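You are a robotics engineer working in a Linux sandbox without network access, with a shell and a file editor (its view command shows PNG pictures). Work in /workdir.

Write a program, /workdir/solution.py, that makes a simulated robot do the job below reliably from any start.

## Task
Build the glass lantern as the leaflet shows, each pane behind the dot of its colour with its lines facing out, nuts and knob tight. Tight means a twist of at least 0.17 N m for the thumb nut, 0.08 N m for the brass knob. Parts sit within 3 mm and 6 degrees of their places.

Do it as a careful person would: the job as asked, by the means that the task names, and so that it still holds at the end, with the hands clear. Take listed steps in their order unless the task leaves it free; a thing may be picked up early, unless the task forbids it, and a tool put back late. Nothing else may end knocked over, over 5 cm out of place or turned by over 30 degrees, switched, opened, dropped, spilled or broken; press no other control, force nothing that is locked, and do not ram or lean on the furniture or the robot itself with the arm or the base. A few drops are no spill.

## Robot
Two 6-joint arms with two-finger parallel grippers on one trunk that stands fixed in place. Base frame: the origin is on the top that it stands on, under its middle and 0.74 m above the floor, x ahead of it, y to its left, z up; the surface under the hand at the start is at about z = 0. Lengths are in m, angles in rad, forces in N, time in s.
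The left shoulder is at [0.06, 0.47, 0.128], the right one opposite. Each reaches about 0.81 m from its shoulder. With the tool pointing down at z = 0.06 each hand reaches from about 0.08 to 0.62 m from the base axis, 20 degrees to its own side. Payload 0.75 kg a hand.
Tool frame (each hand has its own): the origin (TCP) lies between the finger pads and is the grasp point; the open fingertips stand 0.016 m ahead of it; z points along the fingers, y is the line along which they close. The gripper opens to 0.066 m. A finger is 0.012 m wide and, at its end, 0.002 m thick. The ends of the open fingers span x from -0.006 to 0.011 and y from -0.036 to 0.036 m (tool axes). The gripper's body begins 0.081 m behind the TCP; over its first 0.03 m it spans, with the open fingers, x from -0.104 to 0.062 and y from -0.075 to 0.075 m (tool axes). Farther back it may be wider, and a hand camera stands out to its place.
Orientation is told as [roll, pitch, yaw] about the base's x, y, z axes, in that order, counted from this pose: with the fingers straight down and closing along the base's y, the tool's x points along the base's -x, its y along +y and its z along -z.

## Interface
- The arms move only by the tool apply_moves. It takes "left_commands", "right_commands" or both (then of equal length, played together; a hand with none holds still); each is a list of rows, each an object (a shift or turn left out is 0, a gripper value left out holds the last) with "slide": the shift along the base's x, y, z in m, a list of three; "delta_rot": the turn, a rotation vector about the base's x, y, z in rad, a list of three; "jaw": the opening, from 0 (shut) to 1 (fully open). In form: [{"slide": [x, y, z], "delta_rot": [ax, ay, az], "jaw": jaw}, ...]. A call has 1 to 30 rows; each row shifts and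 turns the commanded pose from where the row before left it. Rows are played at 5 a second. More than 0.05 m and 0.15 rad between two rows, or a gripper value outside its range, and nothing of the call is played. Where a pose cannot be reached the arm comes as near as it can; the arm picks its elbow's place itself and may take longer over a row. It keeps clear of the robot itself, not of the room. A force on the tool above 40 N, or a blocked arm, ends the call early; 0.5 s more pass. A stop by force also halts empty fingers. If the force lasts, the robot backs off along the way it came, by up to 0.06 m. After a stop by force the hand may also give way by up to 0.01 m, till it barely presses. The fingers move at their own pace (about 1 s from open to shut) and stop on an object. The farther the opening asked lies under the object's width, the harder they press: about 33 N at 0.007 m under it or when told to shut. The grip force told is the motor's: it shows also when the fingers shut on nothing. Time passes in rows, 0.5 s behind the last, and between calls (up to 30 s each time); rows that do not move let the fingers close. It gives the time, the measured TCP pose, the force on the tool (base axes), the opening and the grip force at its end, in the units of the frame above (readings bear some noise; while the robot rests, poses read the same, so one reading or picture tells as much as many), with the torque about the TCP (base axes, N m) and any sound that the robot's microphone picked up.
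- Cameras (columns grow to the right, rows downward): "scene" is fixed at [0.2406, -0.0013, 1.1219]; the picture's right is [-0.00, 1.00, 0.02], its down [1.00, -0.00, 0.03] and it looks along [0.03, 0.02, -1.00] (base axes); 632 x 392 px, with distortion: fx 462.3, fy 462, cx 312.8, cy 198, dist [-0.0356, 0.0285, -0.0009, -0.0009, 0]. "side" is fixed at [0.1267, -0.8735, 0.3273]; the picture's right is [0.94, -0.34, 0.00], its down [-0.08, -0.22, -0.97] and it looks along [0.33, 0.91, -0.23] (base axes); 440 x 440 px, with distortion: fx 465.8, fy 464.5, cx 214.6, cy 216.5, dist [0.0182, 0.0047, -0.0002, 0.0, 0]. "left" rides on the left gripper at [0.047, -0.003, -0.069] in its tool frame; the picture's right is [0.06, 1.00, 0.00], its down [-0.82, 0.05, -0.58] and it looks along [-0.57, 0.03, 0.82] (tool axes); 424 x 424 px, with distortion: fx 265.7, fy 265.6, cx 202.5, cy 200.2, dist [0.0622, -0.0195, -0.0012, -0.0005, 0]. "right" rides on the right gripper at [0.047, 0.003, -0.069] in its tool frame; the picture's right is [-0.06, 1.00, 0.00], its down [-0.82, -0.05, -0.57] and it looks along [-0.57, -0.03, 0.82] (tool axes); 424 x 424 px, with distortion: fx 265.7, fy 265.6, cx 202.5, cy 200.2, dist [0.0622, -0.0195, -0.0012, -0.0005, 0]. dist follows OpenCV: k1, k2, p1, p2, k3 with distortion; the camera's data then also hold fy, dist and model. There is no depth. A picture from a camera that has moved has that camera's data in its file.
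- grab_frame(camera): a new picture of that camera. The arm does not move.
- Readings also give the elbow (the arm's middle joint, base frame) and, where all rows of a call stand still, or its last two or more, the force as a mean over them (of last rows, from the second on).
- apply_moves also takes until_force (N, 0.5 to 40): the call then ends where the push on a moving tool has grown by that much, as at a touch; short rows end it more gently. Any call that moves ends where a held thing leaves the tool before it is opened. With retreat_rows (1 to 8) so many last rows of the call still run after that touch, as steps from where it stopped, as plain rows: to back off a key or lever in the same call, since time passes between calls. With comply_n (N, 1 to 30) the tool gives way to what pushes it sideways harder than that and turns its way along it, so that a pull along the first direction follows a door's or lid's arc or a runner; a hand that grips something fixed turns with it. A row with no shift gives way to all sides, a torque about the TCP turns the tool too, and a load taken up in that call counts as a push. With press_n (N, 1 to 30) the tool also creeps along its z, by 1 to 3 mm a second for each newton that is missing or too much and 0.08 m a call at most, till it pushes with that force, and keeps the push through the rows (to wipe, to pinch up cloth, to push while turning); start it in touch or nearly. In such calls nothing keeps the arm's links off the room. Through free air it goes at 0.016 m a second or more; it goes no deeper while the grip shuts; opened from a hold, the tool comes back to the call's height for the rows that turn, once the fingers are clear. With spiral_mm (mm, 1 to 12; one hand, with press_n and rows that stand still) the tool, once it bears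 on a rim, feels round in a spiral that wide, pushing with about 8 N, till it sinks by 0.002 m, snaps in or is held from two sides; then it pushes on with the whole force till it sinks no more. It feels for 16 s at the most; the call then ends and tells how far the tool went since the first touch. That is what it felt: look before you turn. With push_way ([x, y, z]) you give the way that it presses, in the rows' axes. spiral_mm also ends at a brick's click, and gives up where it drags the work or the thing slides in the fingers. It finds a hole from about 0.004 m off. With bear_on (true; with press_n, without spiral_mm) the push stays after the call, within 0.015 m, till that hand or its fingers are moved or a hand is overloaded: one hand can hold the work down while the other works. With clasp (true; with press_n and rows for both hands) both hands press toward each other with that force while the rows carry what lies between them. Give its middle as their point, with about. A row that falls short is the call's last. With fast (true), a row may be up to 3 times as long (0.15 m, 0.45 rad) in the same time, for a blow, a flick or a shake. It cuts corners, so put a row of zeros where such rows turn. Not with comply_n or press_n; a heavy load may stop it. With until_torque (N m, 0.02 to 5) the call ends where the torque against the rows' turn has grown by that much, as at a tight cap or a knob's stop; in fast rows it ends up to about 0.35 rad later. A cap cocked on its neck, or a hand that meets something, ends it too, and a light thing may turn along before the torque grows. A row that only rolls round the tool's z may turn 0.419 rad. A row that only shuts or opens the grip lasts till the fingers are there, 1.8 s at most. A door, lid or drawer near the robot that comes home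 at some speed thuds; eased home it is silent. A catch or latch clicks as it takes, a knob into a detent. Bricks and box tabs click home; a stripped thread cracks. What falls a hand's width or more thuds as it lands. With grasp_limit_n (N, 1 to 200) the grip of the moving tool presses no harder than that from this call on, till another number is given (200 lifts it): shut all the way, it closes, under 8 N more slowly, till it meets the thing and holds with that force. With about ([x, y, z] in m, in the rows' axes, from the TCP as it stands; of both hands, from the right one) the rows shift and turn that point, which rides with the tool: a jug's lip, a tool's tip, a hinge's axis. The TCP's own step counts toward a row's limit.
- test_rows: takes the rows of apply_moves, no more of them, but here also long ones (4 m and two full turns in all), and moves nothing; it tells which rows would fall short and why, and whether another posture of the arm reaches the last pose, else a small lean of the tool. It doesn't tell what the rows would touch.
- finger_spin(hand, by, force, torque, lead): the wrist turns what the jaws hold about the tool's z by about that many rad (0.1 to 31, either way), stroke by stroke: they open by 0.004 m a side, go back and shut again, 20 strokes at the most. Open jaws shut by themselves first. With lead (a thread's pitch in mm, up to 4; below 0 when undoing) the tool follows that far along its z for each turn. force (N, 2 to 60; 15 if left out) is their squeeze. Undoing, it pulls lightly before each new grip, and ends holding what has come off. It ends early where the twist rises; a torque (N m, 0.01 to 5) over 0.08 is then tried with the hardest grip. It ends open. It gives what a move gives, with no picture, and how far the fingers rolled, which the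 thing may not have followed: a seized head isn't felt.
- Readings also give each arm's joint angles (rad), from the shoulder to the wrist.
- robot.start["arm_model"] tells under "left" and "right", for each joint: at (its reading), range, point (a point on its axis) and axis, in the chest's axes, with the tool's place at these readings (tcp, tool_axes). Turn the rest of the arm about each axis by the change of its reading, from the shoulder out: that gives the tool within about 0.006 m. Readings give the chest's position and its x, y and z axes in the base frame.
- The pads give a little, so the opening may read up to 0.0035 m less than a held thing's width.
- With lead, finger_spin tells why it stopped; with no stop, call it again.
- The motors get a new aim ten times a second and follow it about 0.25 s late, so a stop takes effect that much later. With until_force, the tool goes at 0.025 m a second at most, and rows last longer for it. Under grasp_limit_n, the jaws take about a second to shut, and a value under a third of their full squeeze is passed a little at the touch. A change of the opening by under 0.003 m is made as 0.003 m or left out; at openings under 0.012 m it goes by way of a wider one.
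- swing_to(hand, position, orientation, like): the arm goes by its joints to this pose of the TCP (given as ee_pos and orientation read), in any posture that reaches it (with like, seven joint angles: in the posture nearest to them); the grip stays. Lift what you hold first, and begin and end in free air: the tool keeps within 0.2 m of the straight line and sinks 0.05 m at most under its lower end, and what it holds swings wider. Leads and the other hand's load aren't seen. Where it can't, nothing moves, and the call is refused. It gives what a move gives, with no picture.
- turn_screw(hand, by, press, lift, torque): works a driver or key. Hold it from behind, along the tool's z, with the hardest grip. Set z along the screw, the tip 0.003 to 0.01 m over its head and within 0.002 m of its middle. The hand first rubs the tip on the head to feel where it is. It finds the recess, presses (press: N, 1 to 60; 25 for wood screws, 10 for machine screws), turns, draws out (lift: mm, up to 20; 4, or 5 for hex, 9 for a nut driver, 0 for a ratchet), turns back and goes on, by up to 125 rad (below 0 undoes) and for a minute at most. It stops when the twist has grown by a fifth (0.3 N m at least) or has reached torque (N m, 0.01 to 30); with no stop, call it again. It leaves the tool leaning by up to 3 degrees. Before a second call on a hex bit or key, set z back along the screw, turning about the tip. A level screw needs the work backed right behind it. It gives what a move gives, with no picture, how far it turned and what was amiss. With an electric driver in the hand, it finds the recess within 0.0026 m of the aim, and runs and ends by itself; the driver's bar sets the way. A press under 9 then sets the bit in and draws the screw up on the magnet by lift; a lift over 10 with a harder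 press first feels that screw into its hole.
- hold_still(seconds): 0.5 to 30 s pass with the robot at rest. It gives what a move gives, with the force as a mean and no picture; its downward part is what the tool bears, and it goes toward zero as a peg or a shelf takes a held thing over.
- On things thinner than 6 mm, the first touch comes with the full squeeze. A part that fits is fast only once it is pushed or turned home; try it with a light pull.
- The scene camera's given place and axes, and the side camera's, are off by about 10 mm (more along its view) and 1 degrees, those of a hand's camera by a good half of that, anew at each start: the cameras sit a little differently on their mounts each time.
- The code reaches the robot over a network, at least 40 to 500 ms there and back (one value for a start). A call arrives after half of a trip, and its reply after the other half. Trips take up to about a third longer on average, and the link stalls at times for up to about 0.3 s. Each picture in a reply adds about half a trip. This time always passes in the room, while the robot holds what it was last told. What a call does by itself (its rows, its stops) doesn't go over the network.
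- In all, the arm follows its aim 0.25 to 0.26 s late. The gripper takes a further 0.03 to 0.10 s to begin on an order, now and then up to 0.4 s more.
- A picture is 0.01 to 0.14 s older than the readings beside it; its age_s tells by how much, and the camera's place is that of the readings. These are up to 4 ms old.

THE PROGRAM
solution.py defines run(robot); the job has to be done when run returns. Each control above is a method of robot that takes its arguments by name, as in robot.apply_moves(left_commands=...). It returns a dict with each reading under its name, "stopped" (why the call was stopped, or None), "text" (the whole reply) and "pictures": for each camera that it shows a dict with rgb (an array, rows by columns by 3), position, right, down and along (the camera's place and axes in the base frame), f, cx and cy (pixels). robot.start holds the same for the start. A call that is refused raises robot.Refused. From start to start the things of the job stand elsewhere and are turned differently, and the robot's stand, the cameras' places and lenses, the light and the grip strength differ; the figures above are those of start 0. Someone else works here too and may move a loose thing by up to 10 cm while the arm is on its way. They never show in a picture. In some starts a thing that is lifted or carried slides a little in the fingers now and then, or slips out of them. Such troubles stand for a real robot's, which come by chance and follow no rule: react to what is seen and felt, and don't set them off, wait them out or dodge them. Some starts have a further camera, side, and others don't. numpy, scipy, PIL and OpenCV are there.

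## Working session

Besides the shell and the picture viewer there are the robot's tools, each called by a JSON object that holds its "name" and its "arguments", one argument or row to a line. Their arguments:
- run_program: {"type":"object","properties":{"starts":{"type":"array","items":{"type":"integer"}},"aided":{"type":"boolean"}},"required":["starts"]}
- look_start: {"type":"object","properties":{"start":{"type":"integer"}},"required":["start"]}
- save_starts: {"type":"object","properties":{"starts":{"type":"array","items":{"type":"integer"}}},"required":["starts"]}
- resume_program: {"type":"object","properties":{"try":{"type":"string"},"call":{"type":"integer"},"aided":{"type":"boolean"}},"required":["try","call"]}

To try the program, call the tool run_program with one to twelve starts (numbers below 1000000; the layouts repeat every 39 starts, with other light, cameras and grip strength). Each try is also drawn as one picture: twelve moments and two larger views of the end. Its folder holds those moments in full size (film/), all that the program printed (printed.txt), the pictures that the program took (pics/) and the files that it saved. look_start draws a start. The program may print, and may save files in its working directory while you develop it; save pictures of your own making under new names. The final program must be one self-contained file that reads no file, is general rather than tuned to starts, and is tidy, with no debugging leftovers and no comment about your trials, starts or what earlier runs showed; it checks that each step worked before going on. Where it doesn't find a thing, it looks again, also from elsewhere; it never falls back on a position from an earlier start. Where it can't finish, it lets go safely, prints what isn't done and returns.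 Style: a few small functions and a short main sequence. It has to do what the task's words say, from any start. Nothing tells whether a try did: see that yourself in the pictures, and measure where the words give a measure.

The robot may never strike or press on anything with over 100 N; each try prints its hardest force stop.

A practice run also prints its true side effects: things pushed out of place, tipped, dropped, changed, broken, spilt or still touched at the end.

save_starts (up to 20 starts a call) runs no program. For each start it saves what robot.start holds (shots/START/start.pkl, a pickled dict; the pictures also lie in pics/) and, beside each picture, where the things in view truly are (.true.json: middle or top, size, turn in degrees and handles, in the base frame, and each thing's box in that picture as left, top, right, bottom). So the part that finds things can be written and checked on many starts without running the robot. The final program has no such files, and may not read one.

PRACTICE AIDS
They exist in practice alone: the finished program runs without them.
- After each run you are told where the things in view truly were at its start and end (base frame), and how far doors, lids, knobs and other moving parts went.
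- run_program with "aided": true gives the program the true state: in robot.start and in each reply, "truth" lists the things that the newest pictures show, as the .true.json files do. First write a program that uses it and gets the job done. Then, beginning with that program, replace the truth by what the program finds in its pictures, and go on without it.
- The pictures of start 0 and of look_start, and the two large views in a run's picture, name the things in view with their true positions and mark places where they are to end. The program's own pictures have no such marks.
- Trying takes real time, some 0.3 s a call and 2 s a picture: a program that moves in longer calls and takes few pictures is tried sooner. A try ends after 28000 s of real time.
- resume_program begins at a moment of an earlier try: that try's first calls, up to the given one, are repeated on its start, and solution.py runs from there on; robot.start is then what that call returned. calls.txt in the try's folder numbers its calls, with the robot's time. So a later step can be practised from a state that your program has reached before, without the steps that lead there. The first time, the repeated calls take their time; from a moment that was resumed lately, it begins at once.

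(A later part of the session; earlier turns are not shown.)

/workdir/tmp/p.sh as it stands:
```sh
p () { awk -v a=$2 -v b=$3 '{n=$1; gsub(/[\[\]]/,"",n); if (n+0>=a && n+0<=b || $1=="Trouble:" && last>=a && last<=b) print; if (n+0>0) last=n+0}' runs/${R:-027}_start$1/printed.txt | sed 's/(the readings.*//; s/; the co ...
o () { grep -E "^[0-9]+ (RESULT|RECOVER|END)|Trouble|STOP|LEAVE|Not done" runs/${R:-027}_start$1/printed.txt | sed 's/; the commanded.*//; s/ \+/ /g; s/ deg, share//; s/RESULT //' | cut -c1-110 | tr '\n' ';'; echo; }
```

{"name": "run_program", "arguments": {
  "starts": [210,211,212,213,214,215,216,217,218,219]
}}

```text
start 210: the program ran to its end; ended at 3178 s after 1863 calls; force stops 0; side effects: none; picture: runs/039_start210/film.png
truly, at the start (base frame, m): slate lantern base middle [0.274, -0.04, 0.072], turned 5.0 degrees; grooved post middle [0.25, 0.295, 0.067], turned -2.0 degrees; grooved post middle [0.248, 0.23, 0.067], turned -2.0 degrees; grooved post middle [0.246, 0.165, 0.067], turned -2.0 degrees; grooved post middle [0.31, 0.293, 0.067], turned -2.0 degrees; grooved post middle [0.308, 0.228, 0.067], turned -2.0 degrees; grooved post middle [0.306, 0.163, 0.067], turned -2.0 degrees; red pane middle [0.274, -0.349, 0.062], turned 179.0 degrees; orange pane middle [0.276, -0.229, 0.062], turned 179.0 degrees; yellow pane middle [0.273, -0.429, 0.062], turned 179.0 degrees; green pane middle [0.275, -0.269, 0.062], turned 179.0 degrees; blue pane middle [0.273, -0.389, 0.062], turned 179.0 degrees; purple pane middle [0.275, -0.309, 0.062], turned 179.0 degrees; glass candle cup middle [0.08, -0.177, 0.016], turned -112.0 degrees; votive candle middle [0.447, -0.112, 0.025], turned 98.0 degrees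; top ring middle [0.529, 0.307, 0.02], turned -88.0 degrees
truly, at the end (base frame, m): slate lantern base middle [0.227, -0.049, 0.072], turned -3.0 degrees; grooved post middle [0.194, 0.015, 0.073], turned 117.0 degrees; grooved post middle [0.259, -0.114, 0.073], turned -64.0 degrees; grooved post middle [0.187, -0.109, 0.073], turned -124.0 degrees; grooved post middle [0.266, 0.011, 0.073], turned 57.0 degrees; grooved post middle [0.299, -0.053, 0.073], turned -4.0 degrees; grooved post middle [0.155, -0.044, 0.073], turned 176.0 degrees; red pane middle [0.223, -0.111, 0.075], turned -4.0 degrees; orange pane middle [0.279, -0.083, 0.075], turned 56.0 degrees; yellow pane middle [0.283, -0.021, 0.075], turned 117.0 degrees; green pane middle [0.231, 0.013, 0.075], turned 177.0 degrees; blue pane middle [0.175, -0.014, 0.075], turned -124.0 degrees; purple pane middle [0.171, -0.076, 0.075], turned -64.0 degrees; glass candle cup middle [0.227, -0.05, 0.036], turned -146.0 degrees; votive candle middle [0.227, -0.05, 0.05], turned 109.0 degrees; top ring middle [0.226, -0.05, 0.13], turned -123.0 degrees
0 0.2 -0.1
  1764 grip knob opening 0.0238 off 0.9 0.9 -0.6 h 1.6
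  1790 TIGHT False push 11 did 4.99/5.12 moved -1.3 0.2 -1.8 w 23.8 M 7 2 4 3 9 4 9 5 8 7 5 7 5 4 9 4 9 4 7 4 8 4 4 5 7
  1799 M close_in 0.77/165 L 0.86/398 off -0.1 -0.0 0.6 0.0 tilt 0.0 0.0 | part 0.9 -0.7 -0.1 | base 0.2 -0.5 0.2 0.0 | cam 0.3 -0.1 0.1
  1800 grip knob opening 0.0238 off -0.4 -1.2 0.9 h 0.6
  1827 TIGHT False push 11 did 5.20/5.24 moved -1.0 -0.6 -1.5 w 23.8 M 5 4 4 5 7 11 6 6 5 5 8 8 5 9 6 6 4 5 7 8 2 1 4 6 7 5
  1837 M close_in 0.73/150 L 0.85/407 off -0.4 -0.1 0.1 0.0 tilt 0.0 0.0 | part -0.7 0.4 0.2 | base -0.6 -0.2 0.2 0.0 | cam -0.3 0.2 0.3
  1838 grip knob opening 0.0236 off 0.6 1.2 1.1 h 0.1
  1852 TIGHT True push 11 did 2.08/5.16 moved -1.0 -1.4 -4.8 w 23.6 M 5 6 8 3 5 4 10 22 19 21 23 22 16
  1857 M leave 0.80/160 L 0.82/453 off -0.4 -0.3 -0.7 0.0 tilt 0.0 -0.0 | part 0.6 -0.4 -1.0 | base -0.5 0.1 -0.4 -0.0 | cam -0.4 0.0 -0.7
1857 RESULT knob [-0.4 -0.3 -0.7] 0.0 deg, share 0.80
1863 END

start 211: the program ran to its end; ended at 3571 s after 1724 calls; force stops 0; side effects: none; picture: runs/039_start211/film.png
truly, at the start (base frame, m): slate lantern base middle [0.339, 0.039, 0.072], turned 175.0 degrees; grooved post middle [0.276, 0.351, 0.067], turned -12.0 degrees; grooved post middle [0.263, 0.287, 0.067], turned -12.0 degrees; grooved post middle [0.25, 0.224, 0.067], turned -12.0 degrees; grooved post middle [0.335, 0.339, 0.067], turned -12.0 degrees; grooved post middle [0.322, 0.275, 0.067], turned -12.0 degrees; grooved post middle [0.309, 0.212, 0.067], turned -12.0 degrees; red pane middle [0.302, -0.265, 0.062], turned 174.0 degrees; orange pane middle [0.314, -0.146, 0.062], turned 174.0 degrees; yellow pane middle [0.294, -0.345, 0.062], turned 174.0 degrees; green pane middle [0.31, -0.185, 0.062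], turned 174.0 degrees; blue pane middle [0.298, -0.305, 0.062], turned 174.0 degrees; purple pane middle [0.306, -0.225, 0.062], turned 174.0 degrees; glass candle cup middle [0.122, -0.076, 0.016], turned -94.0 degrees; votive candle middle [0.297, -0.446, 0.025], turned 178.0 degrees; top ring middle [0.567, 0.31, 0.02], turned -60.0 degrees
truly, at the end (base frame, m): slate lantern base middle [0.204, -0.028, 0.072], turned -158.0 degrees; grooved post middle [0.27, 0.0, 0.073], turned 25.0 degrees; grooved post middle [0.137, -0.055, 0.073], turned -157.0 degrees; grooved post middle [0.193, -0.099, 0.073], turned -97.0 degrees; grooved post middle [0.214, 0.043, 0.073], turned 79.0 degrees; grooved post middle [0.147, 0.016, 0.073], turned 140.0 degrees; grooved post middle [0.261, -0.072, 0.073], turned -40.0 degrees; red pane middle [0.18, 0.03, 0.075], turned -157.0 degrees; orange pane middle [0.141, -0.019, 0.075], turned -97.0 degrees; yellow pane middle [0.165, -0.077, 0.075], turned -38.0 degrees; green pane middle [0.228, -0.085, 0.075], turned 22.0 degrees; blue pane middle [0.265, -0.037, 0.075], turned 82.0 degrees; purple pane middle [0.241, 0.021, 0.075], turned 142.0 degrees; glass candle cup middle [0.204, -0.029, 0.036], turned -145.0 degrees; votive candle middle [0.203, -0.027, 0.05], turned 175.0 degrees; top ring middle [0.203, -0.028, 0.13], turned -98.0 degrees
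 8 9 10 5 4 8 6 5 7 11 4 4 4 4 2 2 5 3 6 6 2 3
  1658 M close_in 0.82/162 L 0.87/347 off -0.4 0.1 0.9 0.0 tilt 0.0 -0.0 | part -0.8 -0.6 -0.2 | base -0.5 -0.8 -0.1 0.0 | cam -0.1 0.0 -0.2
  1661 M close_in 0.84/163 L 0.88/343 off -0.1 0.4 0.8 0.0 tilt 0.0 -0.0 | part 0.1 -0.4 -0.4 | base -0.1 -0.1 -0.3 0.0 | cam -0.1 -0.1 -0.3
  1662 grip knob opening 0.0236 off 0.1 1.0 -0.3 h 0.8
  1689 TIGHT False push 11 did 5.19/5.24 moved -0.4 -0.9 -2.1 w 23.8 M 7 5 7 7 7 9 4 3 3 5 5 8 3 3 3 5 5 3 8 2 4 7 4 6 2 4
  1700 M close_in 0.86/162 L 0.88/346 off -0.2 0.2 0.1 0.0 tilt -0.0 -0.0 | part 0.1 -1.1 0.4 | base -0.3 -0.9 0.4 -0.0 | cam -0.1 -0.2 0.3
  1701 grip knob opening 0.0238 off -0.3 -1.6 -0.4 h 0.1
  1713 TIGHT True push 11 did 1.88/5.15 moved 0.5 -0.7 -1.3 w 23.8 M 10 8 5 1 6 7 7 13 19 20 28
  1718 M leave 0.92/161 L 0.88/407 off -0.2 0.0 -0.3 0.0 tilt 0.0 -0.0 | part -0.1 0.5 -0.6 | base 0.2 0.5 -0.3 -0.3 | cam 0.2 0.9 -0.2
1718 RESULT knob [-0.2  0.  -0.3] 0.0 deg, share 0.92
1724 END

start 212: the program ran to its end; ended at 2964 s after 1643 calls; force stops 0; side effects: none; picture: runs/039_start212/film.png
truly, at the start (base frame, m): slate lantern base middle [0.22, 0.024, 0.072], turned 94.0 degrees; grooved post middle [0.234, 0.322, 0.067], turned 4.0 degrees; grooved post middle [0.239, 0.258, 0.067], turned 4.0 degrees; grooved post middle [0.244, 0.193, 0.067], turned 4.0 degrees; grooved post middle [0.294, 0.327, 0.067], turned 4.0 degrees; grooved post middle [0.299, 0.262, 0.067], turned 4.0 degrees; grooved post middle [0.304, 0.197, 0.067], turned 4.0 degrees; red pane middle [0.319, -0.28, 0.062], turned -178.0 degrees; orange pane middle [0.314, -0.16, 0.062], turned -178.0 degrees; yellow pane middle [0.322, -0.36, 0.062], turned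 -178.0 degrees; green pane middle [0.315, -0.2, 0.062], turned -178.0 degrees; blue pane middle [0.32, -0.32, 0.062], turned -178.0 degrees; purple pane middle [0.317, -0.24, 0.062], turned -178.0 degrees; glass candle cup middle [0.427, -0.031, 0.016], turned -135.0 degrees; votive candle middle [0.135, -0.341, 0.025], turned -17.0 degrees; top ring middle [0.477, 0.429, 0.02], turned -96.0 degrees
truly, at the end (base frame, m): slate lantern base middle [0.217, -0.034, 0.072], turned 78.0 degrees; grooved post middle [0.285, -0.012, 0.073], turned 15.0 degrees; grooved post middle [0.201, -0.104, 0.073], turned -100.0 degrees; grooved post middle [0.163, 0.014, 0.073], turned 139.0 degrees; grooved post middle [0.231, 0.037, 0.073], turned 78.0 degrees; grooved post middle [0.27, -0.082, 0.073], turned -42.0 degrees; grooved post middle [0.148, -0.056, 0.073], turned -160.0 degrees; red pane middle [0.277, -0.046, 0.075], turned 78.0 degrees; orange pane middle [0.258, 0.014, 0.075], turned 138.0 degrees; yellow pane middle [0.196, 0.025, 0.075], turned -162.0 degrees; green pane middle [0.156, -0.021, 0.075], turned -102.0 degrees; blue pane middle [0.174, -0.08, 0.075], turned -43.0 degrees; purple pane middle [0.236, -0.092, 0.075], turned 18.0 degrees; glass candle cup middle [0.216, -0.034, 0.036], turned 112.0 degrees; votive candle middle [0.216, -0.034, 0.05], turned -32.0 degrees; top ring middle [0.216, -0.033, 0.13], turned -162.0 degrees
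 0.0
  1543 grip knob opening 0.0238 off 0.3 1.6 1.3 h 1.3
  1569 TIGHT False push 11 did 4.99/5.12 moved -0.9 1.2 -2.7 w 23.8 M 2 4 6 4 6 8 4 7 7 6 4 6 2 6 8 7 4 7 8 5 4 6 4 8 4
  1578 M close_in 0.89/166 L 0.89/447 off 0.2 -0.1 0.8 0.0 tilt 0.0 -0.0 | part -0.2 -0.6 0.1 | base -0.2 -0.8 -0.2 -0.0 | cam -0.0 -0.2 -0.2
  1579 grip knob opening 0.0238 off 0.9 -0.8 0.0 h 0.8
  1606 TIGHT False push 11 did 5.20/5.25 moved -1.2 -0.6 -1.3 w 23.8 M 5 4 6 8 5 4 1 6 5 3 5 7 8 7 6 7 6 8 9 10 8 8 8 7 5 8
  1616 M close_in 0.83/155 L 0.89/450 off -0.3 0.1 -0.1 0.0 tilt 0.0 -0.0 | part -0.5 -0.0 -0.1 | base -0.0 -0.1 -0.0 -0.0 | cam 0.2 0.2 0.0
  1617 grip knob opening 0.0235 off -0.6 0.4 -0.9 h -0.1
  1632 TIGHT True push 11 did 2.29/5.16 moved 0.6 0.0 -5.0 w 23.8 M 2 5 4 5 6 -1 7 11 17 18 23 19 20 14
  1637 M leave 0.87/156 L 0.90/512 off -0.1 -0.2 -0.7 0.0 tilt 0.0 -0.0 | part 0.8 1.2 -0.5 | base 0.5 0.7 0.3 -0.1 | cam 0.5 0.9 0.4
1637 RESULT knob [-0.1 -0.2 -0.7] 0.0 deg, share 0.87
1643 END

start 213: the program ran to its end; ended at 2915 s after 1532 calls; force stops 0; side effects: none; picture: runs/039_start213/film.png
truly, at the start (base frame, m): slate lantern base middle [0.386, -0.053, 0.072], turned 35.0 degrees; grooved post middle [0.257, 0.307, 0.067], turned 32.0 degrees; grooved post middle [0.292, 0.252, 0.067], turned 32.0 degrees; grooved post middle [0.326, 0.197, 0.067], turned 32.0 degrees; grooved post middle [0.308, 0.339, 0.067], turned 32.0 degrees; grooved post middle [0.342, 0.284, 0.067], turned 32.0 degrees; grooved post middle [0.377, 0.229, 0.067], turned 32.0 degrees; red pane middle [0.29, -0.345, 0.062], turned -180.0 degrees; orange pane middle [0.29, -0.225, 0.062], turned -180.0 degrees; yellow pane middle [0.29, -0.425, 0.062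], turned -180.0 degrees; green pane middle [0.29, -0.265, 0.062], turned -180.0 degrees; blue pane middle [0.29, -0.385, 0.062], turned -180.0 degrees; purple pane middle [0.29, -0.305, 0.062], turned -180.0 degrees; glass candle cup middle [0.189, -0.009, 0.016], turned 172.0 degrees; votive candle middle [0.119, -0.299, 0.025], turned -143.0 degrees; top ring middle [0.539, 0.271, 0.02], turned -97.0 degrees
truly, at the end (base frame, m): slate lantern base middle [0.224, -0.034, 0.072], turned 57.0 degrees; grooved post middle [0.256, -0.098, 0.073], turned -62.0 degrees; grooved post middle [0.185, -0.095, 0.073], turned -121.0 degrees; grooved post middle [0.191, 0.03, 0.073], turned 117.0 degrees; grooved post middle [0.296, -0.038, 0.073], turned -6.0 degrees; grooved post middle [0.263, 0.026, 0.073], turned 59.0 degrees; grooved post middle [0.152, -0.031, 0.073], turned 179.0 degrees; red pane middle [0.275, -0.068, 0.075], turned 57.0 degrees; orange pane middle [0.279, -0.006, 0.075], turned 117.0 degrees; yellow pane middle [0.227, 0.027, 0.075], turned 177.0 degrees; blue pane middle [0.169, -0.063, 0.075], turned -63.0 degrees; purple pane middle [0.221, -0.096, 0.075], turned -3.0 degrees; glass candle cup middle [0.223, -0.034, 0.036], turned -146.0 degrees; votive candle middle [0.224, -0.033, 0.05], turned -147.0 degrees; top ring middle [0.223, -0.035, 0.13], turned -123.0 degrees; copper cowl middle [0.223, -0.036, 0.149], turned -94.0 degrees
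.1 | cam 0.1 -0.2 -0.1
  1443 grip knob opening 0.0236 off -0.2 0.5 -0.7 h 1.8
  1469 TIGHT False push 11 did 4.99/5.11 moved -0.7 0.1 -2.1 w 23.6 M 2 4 5 2 5 3 3 4 2 4 8 4 5 6 6 4 4 0 7 6 5 7 7 2 4
  1475 M close_in 0.81/163 L 0.92/453 off -0.0 -0.3 0.9 0.0 tilt 0.0 0.0 | part -0.3 0.1 -0.4 | base 0.4 0.3 -0.3 0.7 | cam 0.2 0.6 -0.4
  1476 grip knob opening 0.0236 off -0.0 0.4 -0.8 h 0.9
  1503 TIGHT False push 11 did 5.20/5.23 moved -0.3 -0.2 -1.7 w 23.6 M 8 4 6 -2 -1 8 -2 3 7 5 7 8 3 7 6 3 2 5 7 5 2 8 5 11 4 6
  1510 M close_in 0.80/163 L 0.92/445 off 0.0 -0.3 -0.1 0.0 tilt 0.0 0.0 | part 0.1 0.4 -0.2 | base 0.1 0.2 0.0 0.0 | cam 0.1 0.4 -0.1
  1511 grip knob opening 0.0236 off -0.1 0.5 -0.5 h -0.1
  1521 TIGHT True push 11 did 1.67/5.14 moved -0.1 -0.8 -0.6 w 23.6 M 4 8 3 5 4 6 8 18 31
  1526 M leave 0.92/160 L 0.87/509 off -0.1 -0.4 -0.7 0.0 tilt 0.0 -0.0 | part 0.3 0.1 -0.6 | base 0.2 -0.2 0.1 0.1 | cam 0.3 -0.3 0.0
1526 RESULT knob [-0.1 -0.4 -0.7] 0.0 deg, share 0.92
1532 END

start 214: the program ran to its end; ended at 2989 s after 1645 calls; force stops 0; side effects: none; picture: runs/039_start214/film.png
truly, at the start (base frame, m): slate lantern base middle [0.177, -0.019, 0.072], turned 75.0 degrees; grooved post middle [0.258, 0.343, 0.067], turned -6.0 degrees; grooved post middle [0.251, 0.278, 0.067], turned -6.0 degrees; grooved post middle [0.244, 0.214, 0.067], turned -6.0 degrees; grooved post middle [0.318, 0.336, 0.067], turned -6.0 degrees; grooved post middle [0.311, 0.272, 0.067], turned -6.0 degrees; grooved post middle [0.304, 0.207, 0.067], turned -6.0 degrees; red pane middle [0.249, -0.309, 0.062], turned -165.0 degrees; orange pane middle [0.217, -0.193, 0.062], turned -165.0 degrees; yellow pane middle [0.27, -0.386, 0.062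], turned -165.0 degrees; green pane middle [0.227, -0.232, 0.062], turned -165.0 degrees; blue pane middle [0.259, -0.348, 0.062], turned -165.0 degrees; purple pane middle [0.238, -0.27, 0.062], turned -165.0 degrees; glass candle cup middle [0.486, -0.402, 0.016], turned -37.0 degrees; votive candle middle [0.362, -0.043, 0.025], turned -161.0 degrees; top ring middle [0.574, 0.324, 0.02], turned -59.0 degrees
truly, at the end (base frame, m): slate lantern base middle [0.189, -0.036, 0.072], turned 77.0 degrees; grooved post middle [0.12, -0.058, 0.073], turned -160.0 degrees; grooved post middle [0.173, -0.106, 0.073], turned -102.0 degrees; grooved post middle [0.205, 0.034, 0.073], turned 74.0 degrees; grooved post middle [0.136, 0.013, 0.073], turned 139.0 degrees; grooved post middle [0.241, -0.086, 0.073], turned -43.0 degrees; grooved post middle [0.258, -0.016, 0.073], turned 17.0 degrees; red pane middle [0.249, -0.052, 0.075], turned 76.0 degrees; orange pane middle [0.232, 0.008, 0.075], turned 138.0 degrees; yellow pane middle [0.171, 0.024, 0.075], turned -163.0 degrees; green pane middle [0.128, -0.023, 0.075], turned -103.0 degrees; blue pane middle [0.147, -0.082, 0.075], turned -43.0 degrees; purple pane middle [0.207, -0.096, 0.075], turned 16.0 degrees; glass candle cup middle [0.188, -0.036, 0.036], turned -20.0 degrees; votive candle middle [0.189, -0.036, 0.05], turned -144.0 degrees; top ring middle [0.188, -0.036, 0.13], turned -103.0 degrees
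 0.3
  1552 grip knob opening 0.0238 off -0.6 0.5 -1.4 h 1.4
  1579 TIGHT False push 11 did 5.18/5.22 moved -0.5 -0.8 -2.3 w 23.8 M 6 4 1 6 2 10 5 6 10 7 6 7 3 6 3 6 7 9 8 8 6 4 -2 4 4 2
  1587 M close_in 0.80/141 L 0.86/400 off -0.0 -0.1 0.6 0.0 tilt 0.0 -0.0 | part -0.2 -0.5 -0.5 | base -0.3 -0.5 -0.7 -0.1 | cam -0.2 0.1 -0.8
  1588 grip knob opening 0.0238 off -1.0 0.5 -0.3 h 0.6
  1615 TIGHT False push 11 did 5.19/5.14 moved -0.2 -0.9 -2.2 w 23.8 M 0 5 9 11 10 10 9 7 7 8 7 4 6 9 6 9 3 6 8 3 1 7 2 3 2 5
  1623 M close_in 0.83/132 L 0.85/402 off -0.4 -0.2 -0.1 0.0 tilt 0.0 -0.0 | part 0.3 -0.7 0.3 | base -0.0 -0.8 0.4 -0.2 | cam 0.3 0.2 0.5
  1624 grip knob opening 0.0238 off -0.2 0.1 0.3 h -0.1
  1634 TIGHT True push 11 did 1.48/5.07 moved -0.6 -1.1 -0.9 w 23.8 M 6 11 7 7 9 13 19 18 25
  1639 M leave 0.82/151 L 0.85/499 off 0.3 -0.4 -1.0 0.0 tilt 0.0 -0.0 | part -0.5 -0.5 -1.7 | base 0.8 0.4 -0.7 0.3 | cam 0.9 0.4 -0.9
1639 RESULT knob [ 0.3 -0.4 -1. ] 0.0 deg, share 0.82
1645 END

start 215: the program ran to its end; ended at 3846 s after 2041 calls; force stops 0; side effects: none; picture: runs/039_start215/film.png
truly, at the start (base frame, m): slate lantern base middle [0.349, -0.008, 0.072], turned -64.0 degrees; grooved post middle [0.278, 0.355, 0.067], turned -26.0 degrees; grooved post middle [0.249, 0.296, 0.067], turned -26.0 degrees; grooved post middle [0.221, 0.238, 0.067], turned -26.0 degrees; grooved post middle [0.332, 0.328, 0.067], turned -26.0 degrees; grooved post middle [0.303, 0.27, 0.067], turned -26.0 degrees; grooved post middle [0.275, 0.211, 0.067], turned -26.0 degrees; red pane middle [0.286, -0.309, 0.062], turned 177.0 degrees; orange pane middle [0.292, -0.189, 0.062], turned 177.0 degrees; yellow pane middle [0.282, -0.388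, 0.062], turned 177.0 degrees; green pane middle [0.29, -0.229, 0.062], turned 177.0 degrees; blue pane middle [0.284, -0.349, 0.062], turned 177.0 degrees; purple pane middle [0.288, -0.269, 0.062], turned 177.0 degrees; glass candle cup middle [0.415, -0.204, 0.016], turned 130.0 degrees; votive candle middle [0.188, -0.265, 0.025], turned -42.0 degrees; top ring middle [0.54, 0.353, 0.02], turned -82.0 degrees
truly, at the end (base frame, m): slate lantern base middle [0.224, -0.036, 0.072], turned -37.0 degrees; grooved post middle [0.29, -0.008, 0.073], turned 24.0 degrees; grooved post middle [0.157, -0.063, 0.073], turned -157.0 degrees; grooved post middle [0.215, -0.107, 0.073], turned -98.0 degrees; grooved post middle [0.233, 0.036, 0.073], turned 83.0 degrees; grooved post middle [0.167, 0.008, 0.073], turned 142.0 degrees; grooved post middle [0.281, -0.079, 0.073], turned -35.0 degrees; red pane middle [0.185, -0.084, 0.075], turned -37.0 degrees; orange pane middle [0.249, -0.092, 0.075], turned 23.0 degrees; yellow pane middle [0.285, -0.043, 0.075], turned 83.0 degrees; green pane middle [0.262, 0.014, 0.075], turned 142.0 degrees; blue pane middle [0.199, 0.021, 0.075], turned -157.0 degrees; purple pane middle [0.162, -0.027, 0.075], turned -98.0 degrees; glass candle cup middle [0.225, -0.036, 0.036], turned 124.0 degrees; top ring middle [0.223, -0.035, 0.13], turned -157.0 degrees; copper cowl middle [0.222, -0.035, 0.149], turned 144.0 degrees
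 6 4 7 7 6 6 5 5 12 8 6 7 6 0 8 4 2 6 4 5 10 10 10
  1981 M close_in 0.76/158 L 0.89/460 off -0.4 -0.0 0.4 0.0 tilt 0.0 0.0 | part 0.1 0.1 -0.2 | base 0.0 -0.4 -0.1 0.1 | cam -0.0 -0.4 -0.3
  1982 grip knob opening 0.0239 off -1.1 -0.6 -1.0 h 0.4
  2008 TIGHT False push 11 did 5.00/5.13 moved -0.1 -0.5 -1.4 w 23.9 M 7 3 9 10 9 4 9 6 6 3 5 7 4 9 2 5 6 4 1 6 3 4 2 7 8
  2014 M close_in 0.79/167 L 0.89/453 off -0.3 -0.1 -0.3 0.0 tilt 0.0 0.0 | part 0.1 0.6 -0.3 | base -0.2 -0.0 0.0 0.0 | cam 0.0 0.2 0.1
  2017 M close_in 0.74/166 L 0.89/464 off -0.1 -0.1 -0.2 0.0 tilt 0.0 0.0 | part 0.3 0.2 -0.2 | base 0.0 0.2 0.1 -0.1 | cam 0.1 0.2 0.1
  2018 grip knob opening 0.0237 off -1.0 0.1 0.3 h -0.2
  2030 TIGHT True push 11 did 1.88/5.22 moved -0.2 -0.7 -1.3 w 23.7 M 8 7 10 6 4 3 9 18 19 20 27
  2035 M leave 0.84/155 L 0.87/512 off 0.0 -0.4 -0.8 0.0 tilt 0.0 -0.0 | part -0.8 -0.8 -1.0 | base -0.5 -0.7 -0.2 -0.2 | cam -0.4 -0.6 -0.3
2035 RESULT knob [ 0.  -0.4 -0.8] 0.0 deg, share 0.84
2041 END

start 216: the program ran to its end; ended at 3160 s after 1699 calls; force stops 0; side effects: none; picture: runs/039_start216/film.png
truly, at the start (base frame, m): slate lantern base middle [0.296, -0.029, 0.072], turned 95.0 degrees; grooved post middle [0.206, 0.318, 0.067], turned 1.0 degrees; grooved post middle [0.206, 0.253, 0.067], turned 1.0 degrees; grooved post middle [0.207, 0.188, 0.067], turned 1.0 degrees; grooved post middle [0.266, 0.318, 0.067], turned 1.0 degrees; grooved post middle [0.266, 0.253, 0.067], turned 1.0 degrees; grooved post middle [0.267, 0.188, 0.067], turned 1.0 degrees; red pane middle [0.241, -0.312, 0.062], turned 177.0 degrees; orange pane middle [0.246, -0.192, 0.062], turned 177.0 degrees; yellow pane middle [0.238, -0.392, 0.062], turned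 177.0 degrees; green pane middle [0.245, -0.232, 0.062], turned 177.0 degrees; blue pane middle [0.239, -0.352, 0.062], turned 177.0 degrees; purple pane middle [0.243, -0.272, 0.062], turned 177.0 degrees; glass candle cup middle [0.104, -0.13, 0.016], turned -174.0 degrees; votive candle middle [0.404, -0.469, 0.025], turned -160.0 degrees; top ring middle [0.437, 0.322, 0.02], turned -100.0 degrees
truly, at the end (base frame, m): slate lantern base middle [0.225, -0.048, 0.072], turned 72.0 degrees; grooved post middle [0.295, -0.034, 0.073], turned 12.0 degrees; grooved post middle [0.202, -0.116, 0.073], turned -107.0 degrees; grooved post middle [0.177, 0.005, 0.073], turned 132.0 degrees; grooved post middle [0.248, 0.02, 0.073], turned 71.0 degrees; grooved post middle [0.273, -0.102, 0.073], turned -48.0 degrees; grooved post middle [0.155, -0.063, 0.073], turned -166.0 degrees; red pane middle [0.284, -0.068, 0.075], turned 72.0 degrees; orange pane middle [0.271, -0.008, 0.075], turned 132.0 degrees; yellow pane middle [0.213, 0.013, 0.075], turned -168.0 degrees; green pane middle [0.166, -0.029, 0.075], turned -108.0 degrees; blue pane middle [0.178, -0.09, 0.075], turned -48.0 degrees; purple pane middle [0.237, -0.109, 0.075], turned 11.0 degrees; glass candle cup middle [0.224, -0.048, 0.036], turned 109.0 degrees; votive candle middle [0.224, -0.047, 0.05], turned -86.0 degrees; top ring middle [0.224, -0.048, 0.13], turned -168.0 degrees
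 8 3 5 2 9 6 4 5 4 6 5 7 3 7 6 9 2 3 3 5 6 2 7 4 6
  1631 M close_in 0.81/165 L 0.87/458 off -0.2 0.2 0.8 0.0 tilt 0.0 -0.0 | part -0.1 -0.8 0.1 | base -0.5 -0.7 -0.0 -0.0 | cam -0.1 0.1 -0.0
  1639 M close_in 0.81/165 L 0.86/465 off -0.3 0.3 0.8 0.0 tilt 0.0 -0.0 | part 0.4 -0.2 0.0 | base 0.0 -0.1 0.0 -0.1 | cam 0.1 -0.1 0.0
  1640 grip knob opening 0.0239 off -1.2 -0.5 0.9 h 0.8
  1667 TIGHT False push 10 did 5.20/5.22 moved 0.7 -1.9 -1.1 w 23.9 M 6 4 5 3 4 4 7 7 7 6 5 4 4 4 2 5 1 0 6 4 4 4 7 7 5 5
  1676 M close_in 0.82/153 L 0.85/445 off 0.1 0.3 -0.2 0.0 tilt 0.0 -0.0 | part -0.5 -0.9 -0.1 | base -0.3 -0.5 0.1 0.0 | cam -0.0 0.5 0.2
  1677 grip knob opening 0.0237 off 1.0 -0.4 -0.3 h -0.2
  1688 TIGHT True push 10 did 1.67/5.13 moved -0.6 -1.3 -0.9 w 23.7 M 8 8 4 4 8 8 18 18 19 26
  1693 M leave 0.89/162 L 0.87/521 off -0.3 -0.0 -0.5 0.0 tilt 0.0 -0.0 | part 0.3 -0.2 -1.1 | base 0.9 -0.1 -0.6 -0.1 | cam 0.9 -0.2 -0.7
1693 RESULT knob [-0.3 -0.  -0.5] 0.0 deg, share 0.89
1699 END

start 217: the program ran to its end; ended at 2858 s after 1560 calls; force stops 0; side effects: none; picture: runs/039_start217/film.png
truly, at the start (base frame, m): slate lantern base middle [0.19, -0.006, 0.072], turned -112.0 degrees; grooved post middle [0.236, 0.344, 0.067], turned 12.0 degrees; grooved post middle [0.249, 0.28, 0.067], turned 12.0 degrees; grooved post middle [0.263, 0.217, 0.067], turned 12.0 degrees; grooved post middle [0.294, 0.356, 0.067], turned 12.0 degrees; grooved post middle [0.308, 0.293, 0.067], turned 12.0 degrees; grooved post middle [0.321, 0.229, 0.067], turned 12.0 degrees; red pane middle [0.334, -0.31, 0.062], turned 165.0 degrees; orange pane middle [0.364, -0.194, 0.062], turned 165.0 degrees; yellow pane middle [0.313, -0.387, 0.062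], turned 165.0 degrees; green pane middle [0.354, -0.233, 0.062], turned 165.0 degrees; blue pane middle [0.323, -0.349, 0.062], turned 165.0 degrees; purple pane middle [0.344, -0.271, 0.062], turned 165.0 degrees; glass candle cup middle [0.546, -0.465, 0.016], turned -32.0 degrees; votive candle middle [0.46, -0.184, 0.025], turned -2.0 degrees; top ring middle [0.52, 0.354, 0.02], turned -82.0 degrees
truly, at the end (base frame, m): slate lantern base middle [0.191, -0.026, 0.072], turned -116.0 degrees; grooved post middle [0.152, 0.034, 0.073], turned 122.0 degrees; grooved post middle [0.231, -0.086, 0.073], turned -55.0 degrees; grooved post middle [0.12, -0.031, 0.073], turned -174.0 degrees; grooved post middle [0.224, 0.038, 0.073], turned 63.0 degrees; grooved post middle [0.263, -0.021, 0.073], turned 3.0 degrees; grooved post middle [0.159, -0.09, 0.073], turned -116.0 degrees; red pane middle [0.136, 0.003, 0.075], turned -116.0 degrees; orange pane middle [0.14, -0.06, 0.075], turned -57.0 degrees; yellow pane middle [0.194, -0.088, 0.075], turned 3.0 degrees; green pane middle [0.246, -0.054, 0.075], turned 64.0 degrees; blue pane middle [0.244, 0.008, 0.075], turned 123.0 degrees; purple pane middle [0.189, 0.036, 0.075], turned -176.0 degrees; glass candle cup middle [0.191, -0.027, 0.036], turned 30.0 degrees; votive candle middle [0.192, -0.027, 0.05], turned 13.0 degrees; top ring middle [0.191, -0.026, 0.13], turned -116.0 degrees
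6 2 1 5 10 7 4 0 3 7 5 8 7 8 10 4 4 1 5 6 11 4 5 6
  1491 M close_in 0.87/166 L 0.90/371 off 0.1 0.4 1.0 0.0 tilt -0.0 -0.0 | part 0.4 -0.6 -0.1 | base -0.5 -0.5 -0.1 0.1 | cam -0.1 0.1 -0.1
  1499 M close_in 0.86/166 L 0.89/381 off 0.2 0.1 0.9 0.0 tilt -0.0 -0.0 | part 0.3 -0.0 0.1 | base 0.1 -0.0 0.2 0.0 | cam 0.1 -0.0 0.2
  1500 grip knob opening 0.0238 off -0.3 -0.2 -0.5 h 0.9
  1527 TIGHT False push 11 did 5.20/5.22 moved -0.1 -0.9 -1.5 w 23.8 M 1 4 4 6 6 6 7 5 10 5 7 3 0 1 4 2 5 8 7 6 3 5 3 4 3 8
  1538 M close_in 0.88/167 L 0.90/388 off 0.1 0.2 0.3 0.0 tilt -0.0 -0.0 | part -0.1 -0.5 0.2 | base -0.2 -0.7 0.0 -0.0 | cam -0.1 -0.2 0.0
  1539 grip knob opening 0.0234 off -0.3 -1.0 -0.6 h 0.3
  1549 TIGHT True push 11 did 1.38/5.14 moved 0.1 -1.1 -2.0 w 23.8 M 6 8 6 9 17 21 23 21 27
  1554 M leave 0.85/163 L 0.90/391 off 0.0 -0.1 -0.0 0.0 tilt 0.0 -0.0 | part -0.3 -0.3 -0.4 | base -0.2 0.1 -0.4 -0.0 | cam -0.2 0.1 -0.4
1554 RESULT knob [ 0.  -0.1 -0. ] 0.0 deg, share 0.85
1560 END

start 218: the program ran to its end; ended at 3054 s after 1844 calls; force stops 0; side effects: none; picture: runs/039_start218/film.png
truly, at the start (base frame, m): slate lantern base middle [0.271, -0.033, 0.072], turned 84.0 degrees; grooved post middle [0.273, 0.345, 0.067], turned -18.0 degrees; grooved post middle [0.253, 0.283, 0.067], turned -18.0 degrees; grooved post middle [0.233, 0.221, 0.067], turned -18.0 degrees; grooved post middle [0.33, 0.326, 0.067], turned -18.0 degrees; grooved post middle [0.31, 0.264, 0.067], turned -18.0 degrees; grooved post middle [0.29, 0.203, 0.067], turned -18.0 degrees; red pane middle [0.29, -0.295, 0.062], turned -180.0 degrees; orange pane middle [0.29, -0.175, 0.062], turned -180.0 degrees; yellow pane middle [0.29, -0.375, 0.062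], turned -180.0 degrees; green pane middle [0.29, -0.215, 0.062], turned -180.0 degrees; blue pane middle [0.29, -0.335, 0.062], turned -180.0 degrees; purple pane middle [0.29, -0.255, 0.062], turned -180.0 degrees; glass candle cup middle [0.095, -0.138, 0.016], turned -22.0 degrees; votive candle middle [0.408, -0.365, 0.025], turned 72.0 degrees; top ring middle [0.505, 0.381, 0.02], turned -73.0 degrees
truly, at the end (base frame, m): slate lantern base middle [0.219, -0.039, 0.072], turned 73.0 degrees; grooved post middle [0.241, 0.029, 0.073], turned 72.0 degrees; grooved post middle [0.197, -0.108, 0.073], turned -107.0 degrees; grooved post middle [0.171, 0.015, 0.073], turned 133.0 degrees; grooved post middle [0.288, -0.023, 0.073], turned 13.0 degrees; grooved post middle [0.267, -0.092, 0.073], turned -47.0 degrees; grooved post middle [0.148, -0.054, 0.073], turned -170.0 degrees; red pane middle [0.278, -0.058, 0.075], turned 73.0 degrees; orange pane middle [0.264, 0.003, 0.075], turned 132.0 degrees; yellow pane middle [0.206, 0.023, 0.075], turned -168.0 degrees; green pane middle [0.16, -0.02, 0.075], turned -108.0 degrees; blue pane middle [0.173, -0.081, 0.075], turned -47.0 degrees; purple pane middle [0.231, -0.1, 0.075], turned 12.0 degrees; glass candle cup middle [0.219, -0.038, 0.036], turned -99.0 degrees; votive candle middle [0.219, -0.038, 0.05], turned 115.0 degrees; top ring middle [0.219, -0.039, 0.13], turned -107.0 degrees
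 6 3 5 7 6 11 6 3 9 4 7 7 7 9 6 5 6 8 8 8 9 6 4 5
  1782 M close_in 0.82/163 L 0.90/424 off -0.2 -0.3 1.3 0.0 tilt 0.0 0.0 | part 0.2 -0.4 0.3 | base -0.5 -0.3 -0.1 -0.1 | cam -0.3 0.0 0.0
  1783 grip knob opening 0.0238 off -0.8 0.0 -0.5 h 1.3
  1810 TIGHT False push 11 did 5.19/5.22 moved -0.6 -0.9 -1.6 w 23.8 M 9 8 3 7 3 5 7 3 6 5 4 6 6 5 4 9 7 7 4 6 12 4 10 8 6 5
  1816 M close_in 0.75/144 L 0.92/422 off -0.5 -0.0 0.1 0.0 tilt 0.0 0.0 | part -0.1 -0.1 -1.0 | base 0.0 -0.2 -0.7 -0.0 | cam 0.2 0.1 -0.8
  1819 M close_in 0.76/150 L 0.93/422 off -0.4 -0.0 0.1 0.0 tilt 0.0 -0.0 | part 0.3 -0.1 0.7 | base -0.1 -0.2 0.7 0.0 | cam -0.2 -0.3 0.6
  1820 grip knob opening 0.0238 off -1.5 0.1 1.6 h 0.1
  1833 TIGHT True push 11 did 2.18/5.14 moved 0.4 -0.5 -0.4 w 23.8 M 2 5 7 2 6 8 5 5 9 20 20 30
  1838 M leave 0.83/163 L 0.89/477 off -0.4 -0.4 -0.5 0.0 tilt 0.0 -0.0 | part 1.0 -1.9 -0.4 | base 0.6 -1.8 0.2 0.0 | cam 0.9 -1.5 0.1
1838 RESULT knob [-0.4 -0.4 -0.5] 0.0 deg, share 0.83
1844 END

start 219: the program ran to its end; ended at 3283 s after 1687 calls; force stops 0; side effects: none; picture: runs/039_start219/film.png
truly, at the start (base frame, m): slate lantern base middle [0.181, 0.02, 0.072], turned 12.0 degrees; grooved post middle [0.261, 0.353, 0.067], turned -19.0 degrees; grooved post middle [0.24, 0.292, 0.067], turned -19.0 degrees; grooved post middle [0.219, 0.23, 0.067], turned -19.0 degrees; grooved post middle [0.318, 0.334, 0.067], turned -19.0 degrees; grooved post middle [0.297, 0.272, 0.067], turned -19.0 degrees; grooved post middle [0.276, 0.211, 0.067], turned -19.0 degrees; red pane middle [0.305, -0.322, 0.062], turned 170.0 degrees; orange pane middle [0.326, -0.203, 0.062], turned 170.0 degrees; yellow pane middle [0.291, -0.4, 0.062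], turned 170.0 degrees; green pane middle [0.319, -0.243, 0.062], turned 170.0 degrees; blue pane middle [0.298, -0.361, 0.062], turned 170.0 degrees; purple pane middle [0.312, -0.282, 0.062], turned 170.0 degrees; glass candle cup middle [0.444, 0.044, 0.016], turned 136.0 degrees; votive candle middle [0.166, -0.177, 0.025], turned -35.0 degrees; top ring middle [0.596, 0.352, 0.02], turned -107.0 degrees
truly, at the end (base frame, m): slate lantern base middle [0.196, -0.014, 0.072], turned 1.0 degrees; grooved post middle [0.159, 0.048, 0.073], turned 118.0 degrees; grooved post middle [0.232, -0.075, 0.073], turned -60.0 degrees; grooved post middle [0.123, -0.015, 0.073], turned 180.0 degrees; grooved post middle [0.231, 0.049, 0.073], turned 61.0 degrees; grooved post middle [0.267, -0.013, 0.073], turned 1.0 degrees; grooved post middle [0.161, -0.077, 0.073], turned -119.0 degrees; red pane middle [0.196, -0.075, 0.075], turned 1.0 degrees; orange pane middle [0.249, -0.044, 0.075], turned 61.0 degrees; yellow pane middle [0.249, 0.017, 0.075], turned 121.0 degrees; green pane middle [0.195, 0.048, 0.075], turned -179.0 degrees; blue pane middle [0.141, 0.017, 0.075], turned -119.0 degrees; purple pane middle [0.142, -0.046, 0.075], turned -59.0 degrees; glass candle cup middle [0.196, -0.013, 0.036], turned 64.0 degrees; top ring middle [0.196, -0.013, 0.13], turned -179.0 degrees; copper cowl middle [0.195, -0.013, 0.149], turned 76.0 degrees
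 | base 0.1 0.5 0.3 -0.0 | cam 0.1 0.4 0.3
  1623 M close_in 0.87/164 L 0.88/403 off -0.1 -0.1 0.6 0.0 tilt 0.0 0.0 | part -0.0 -0.1 -0.3 | base -0.1 -0.3 -0.2 0.0 | cam -0.2 -0.2 -0.2
  1624 grip knob opening 0.0238 off -1.8 0.0 0.0 h 0.6
  1651 TIGHT False push 11 did 5.20/5.23 moved 0.8 -2.9 -1.5 w 23.8 M 7 6 8 6 5 4 6 7 5 8 5 8 9 3 4 7 4 4 6 5 6 4 5 3 5 3
  1657 M close_in 0.83/164 L 0.90/407 off -0.4 -0.1 -0.2 0.0 tilt 0.0 0.0 | part -0.6 -1.4 -0.2 | base -0.3 -0.4 -0.0 -0.1 | cam 0.0 -0.1 0.0
  1660 M close_in 0.79/159 L 0.90/410 off -0.4 -0.2 -0.2 0.0 tilt 0.0 0.0 | part 0.6 0.4 -0.1 | base 0.3 0.2 0.0 0.0 | cam 0.4 0.3 0.1
  1661 grip knob opening 0.0238 off 0.4 -0.0 -0.9 h -0.2
  1676 TIGHT True push 11 did 2.48/5.13 moved -1.6 -1.4 -1.2 w 23.8 M 0 1 5 4 2 7 4 4 4 7 18 21 21 32
  1681 M leave 0.94/157 L 0.89/466 off -0.1 -0.2 -0.8 0.0 tilt 0.0 -0.0 | part 0.0 0.1 -1.1 | base 0.2 -0.5 -0.4 -0.3 | cam 0.0 -0.8 -0.6
1681 RESULT knob [-0.1 -0.2 -0.8] 0.0 deg, share 0.94
1687 END
```

```bash
cd /workdir; for s in 210 211 212 213 214 215 216 217 218 219; do echo "== $s"; grep -E "^[0-9]+ (RECOVER|SETTLE|SHIFTED)|Trouble|STOP|LEAVE|Not done|TIGHT True" runs/039_start$s/printed.txt | sed 's/; the commanded.*//; s/ \+/ /g; s/push.* M//' | cut -c1-110 | tr '\n' ';'; echo; grep -c RESULT runs/039_start$s/printed.txt; done
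```

```text
== 210
 965 TIGHT True  12 17 24 35 43;992 SHIFTED nut [0.178 0.168] [0.109 0.086]; 1194 TIGHT True  7 3 7 21 35 43;Trouble: the nut is no longer where it was seen;1205 RECOVER; [1288] STOP apply_moves stopped in row 7 (left hand): the held thing left the tool;Trouble: stopped in row 7 (left hand): the held thing left the tool;1288 RECOVER;1382 SHIFTED nut [0.187 0.232] [0.109 0.086]; 1622 TIGHT True  20 24 39; 1852 TIGHT True  5 6 8 3 5 4 10 22 19 21 23 22 16;
20
== 211
124 SHIFTED cup [ 0.125 -0.076] [ 0.109 -0.189];Trouble: the candle is no longer as it was seen;297 RECOVER; 1110 TIGHT True  13 17 25 36 48; [1141] STOP apply_moves stopped in row 30 (left hand): the torque grew by the amount asked; 1291 TIGHT True  6 3 0 5 4 4 5 5 14 22 32 43;1322 SHIFTED nut [0.213 0.298] [ 0.365 -0.007]; 1507 TIGHT True  15 21 33 42; 1713 TIGHT True  10 8 5 1 6 7 7 13 19 20 28;
20
== 212
Trouble: the cup is no longer as it was seen;215 RECOVER; [868] STOP apply_moves stopped in row 7 (left hand): the torque grew by the amount asked; 1011 TIGHT True  9 5 4 8 6 10 8 4 6 3 4 8 6 5 4 2 5 3 4 11 13 23 25 32 44; 1194 TIGHT True  8 12 8 19 30 40;1220 SHIFTED nut [0.177 0.316] [ 0.414 -0.042]; 1406 TIGHT True  14 15 28 40; 1632 TIGHT True  2 5 4 5 6 -1 7 11 17 18 23 19 20 14;
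20
== 213
124 SHIFTED cup [ 0.185 -0.007] [ 0.109 -0.173]; [805] STOP apply_moves stopped in row 7 (left hand): the torque grew by the amount asked; [865] STOP apply_moves stopped in row 8 (left hand): the torque grew by the amount asked; 961 TIGHT True  7 7 8 6 8 7 4 3 4 7 5 3 2 5 6 11 4 6 10 24 33 48;987 SHIFTED nut [0.241 0.225] [0.108 0.085]; [1008] STOP apply_moves stopped in row 10 (right hand): the torque grew by the amount asked; 1142 TIGHT True  1 8 2 8 6 7 6 7 5 6 4 7 6 3 8 9 10 8 6 12 23 29 41; [1168] STOP apply_moves stopped in row 5 (left hand): the torque grew by the amount asked; 1323 TIGHT True  2 4 12 12 33 44; 1521 TIGHT True  4 8 3 5 4 6 8 18 31;
20
== 214
 932 TIGHT True  19 18 25 30 42; 1138 TIGHT True  5 3 8 7 8 6 6 11 11 14 11 18 25 36 44;1164 SHIFTED nut [0.186 0.222] [0.354 0.004]; 1401 TIGHT True  10 19 27 37; 1634 TIGHT True  6 11 7 7 9 13 19 18 25;
20
== 215
 [814] STOP apply_moves stopped in row 9 (right hand): the held thing left the tool;Trouble: stopped in row 9 (right hand): the held thing left the tool;814 RECOVER; 1229 TIGHT True  11 8 11 9 6 5 6 14 12 17 31 43;Trouble: the nut is no longer where it was seen;1240 RECOVER; 1530 TIGHT True  9 14 20 25 40;1556 SHIFTED nut [0.193 0.102] [0.109 0.084]; 1764 TIGHT True  3 5 6 7 4 5 5 5 7 7 12 5 6 8 2 7 8 5 4 9 9 2 3 12 20 29 41; 2030 TIGHT True  8 7 10 6 4 3 9 18 19 20 27;
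20
== 216
 998 TIGHT True  5 14 22 26 36 39; 1165 TIGHT True  3 13 16 28 39;1191 SHIFTED nut [0.157 0.264] [0.109 0.085]; 1398 TIGHT True  10 19 29 43;Trouble: the knob is no longer as it was seen;1432 RECOVER; 1688 TIGHT True  8 8 4 4 8 8 18 18 19 26;
20
== 217
 952 TIGHT True  18 28 31 43;979 SHIFTED nut [0.184 0.277] [ 0.367 -0.025]; 1144 TIGHT True  15 16 32 41; [1179] STOP apply_moves stopped in row 10 (left hand): the torque grew by the amount asked; 1325 TIGHT True  9 10 7 8 5 5 3 6 3 8 7 6 5 7 7 4 7 6 5 8 6 16 27 35 44; [1388] STOP apply_moves stopped in row 10 (right hand): the torque grew by the amount asked; 1549 TIGHT True  6 8 6 9 17 21 23 21 27;
20
== 218
Trouble: the nut is no longer as it was seen;808 RECOVER; [894] STOP apply_moves stopped in row 6 (left hand): the held thing left the tool;Trouble: stopped in row 6 (left hand): the held thing left the tool;894 RECOVER; 1171 TIGHT True  12 31 48; 1377 TIGHT True  10 10 30 43;1406 SHIFTED nut [0.21 0.296] [0.108 0.085]; 1596 TIGHT True  18 24 41; 1833 TIGHT True  2 5 7 2 6 8 5 5 9 20 20 30;
20
== 219
Trouble: the cup is no longer as it was seen;218 RECOVER; 991 TIGHT True  32 43;1017 SHIFTED nut [0.198 0.307] [ 0.109 -0.203];Trouble: no free way for the left arm;1017 RECOVER; 1261 TIGHT True  21 28 37; 1450 TIGHT True  16 16 25 39; 1676 TIGHT True  0 1 5 4 2 7 4 4 4 7 18 21 21 32;
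20
```

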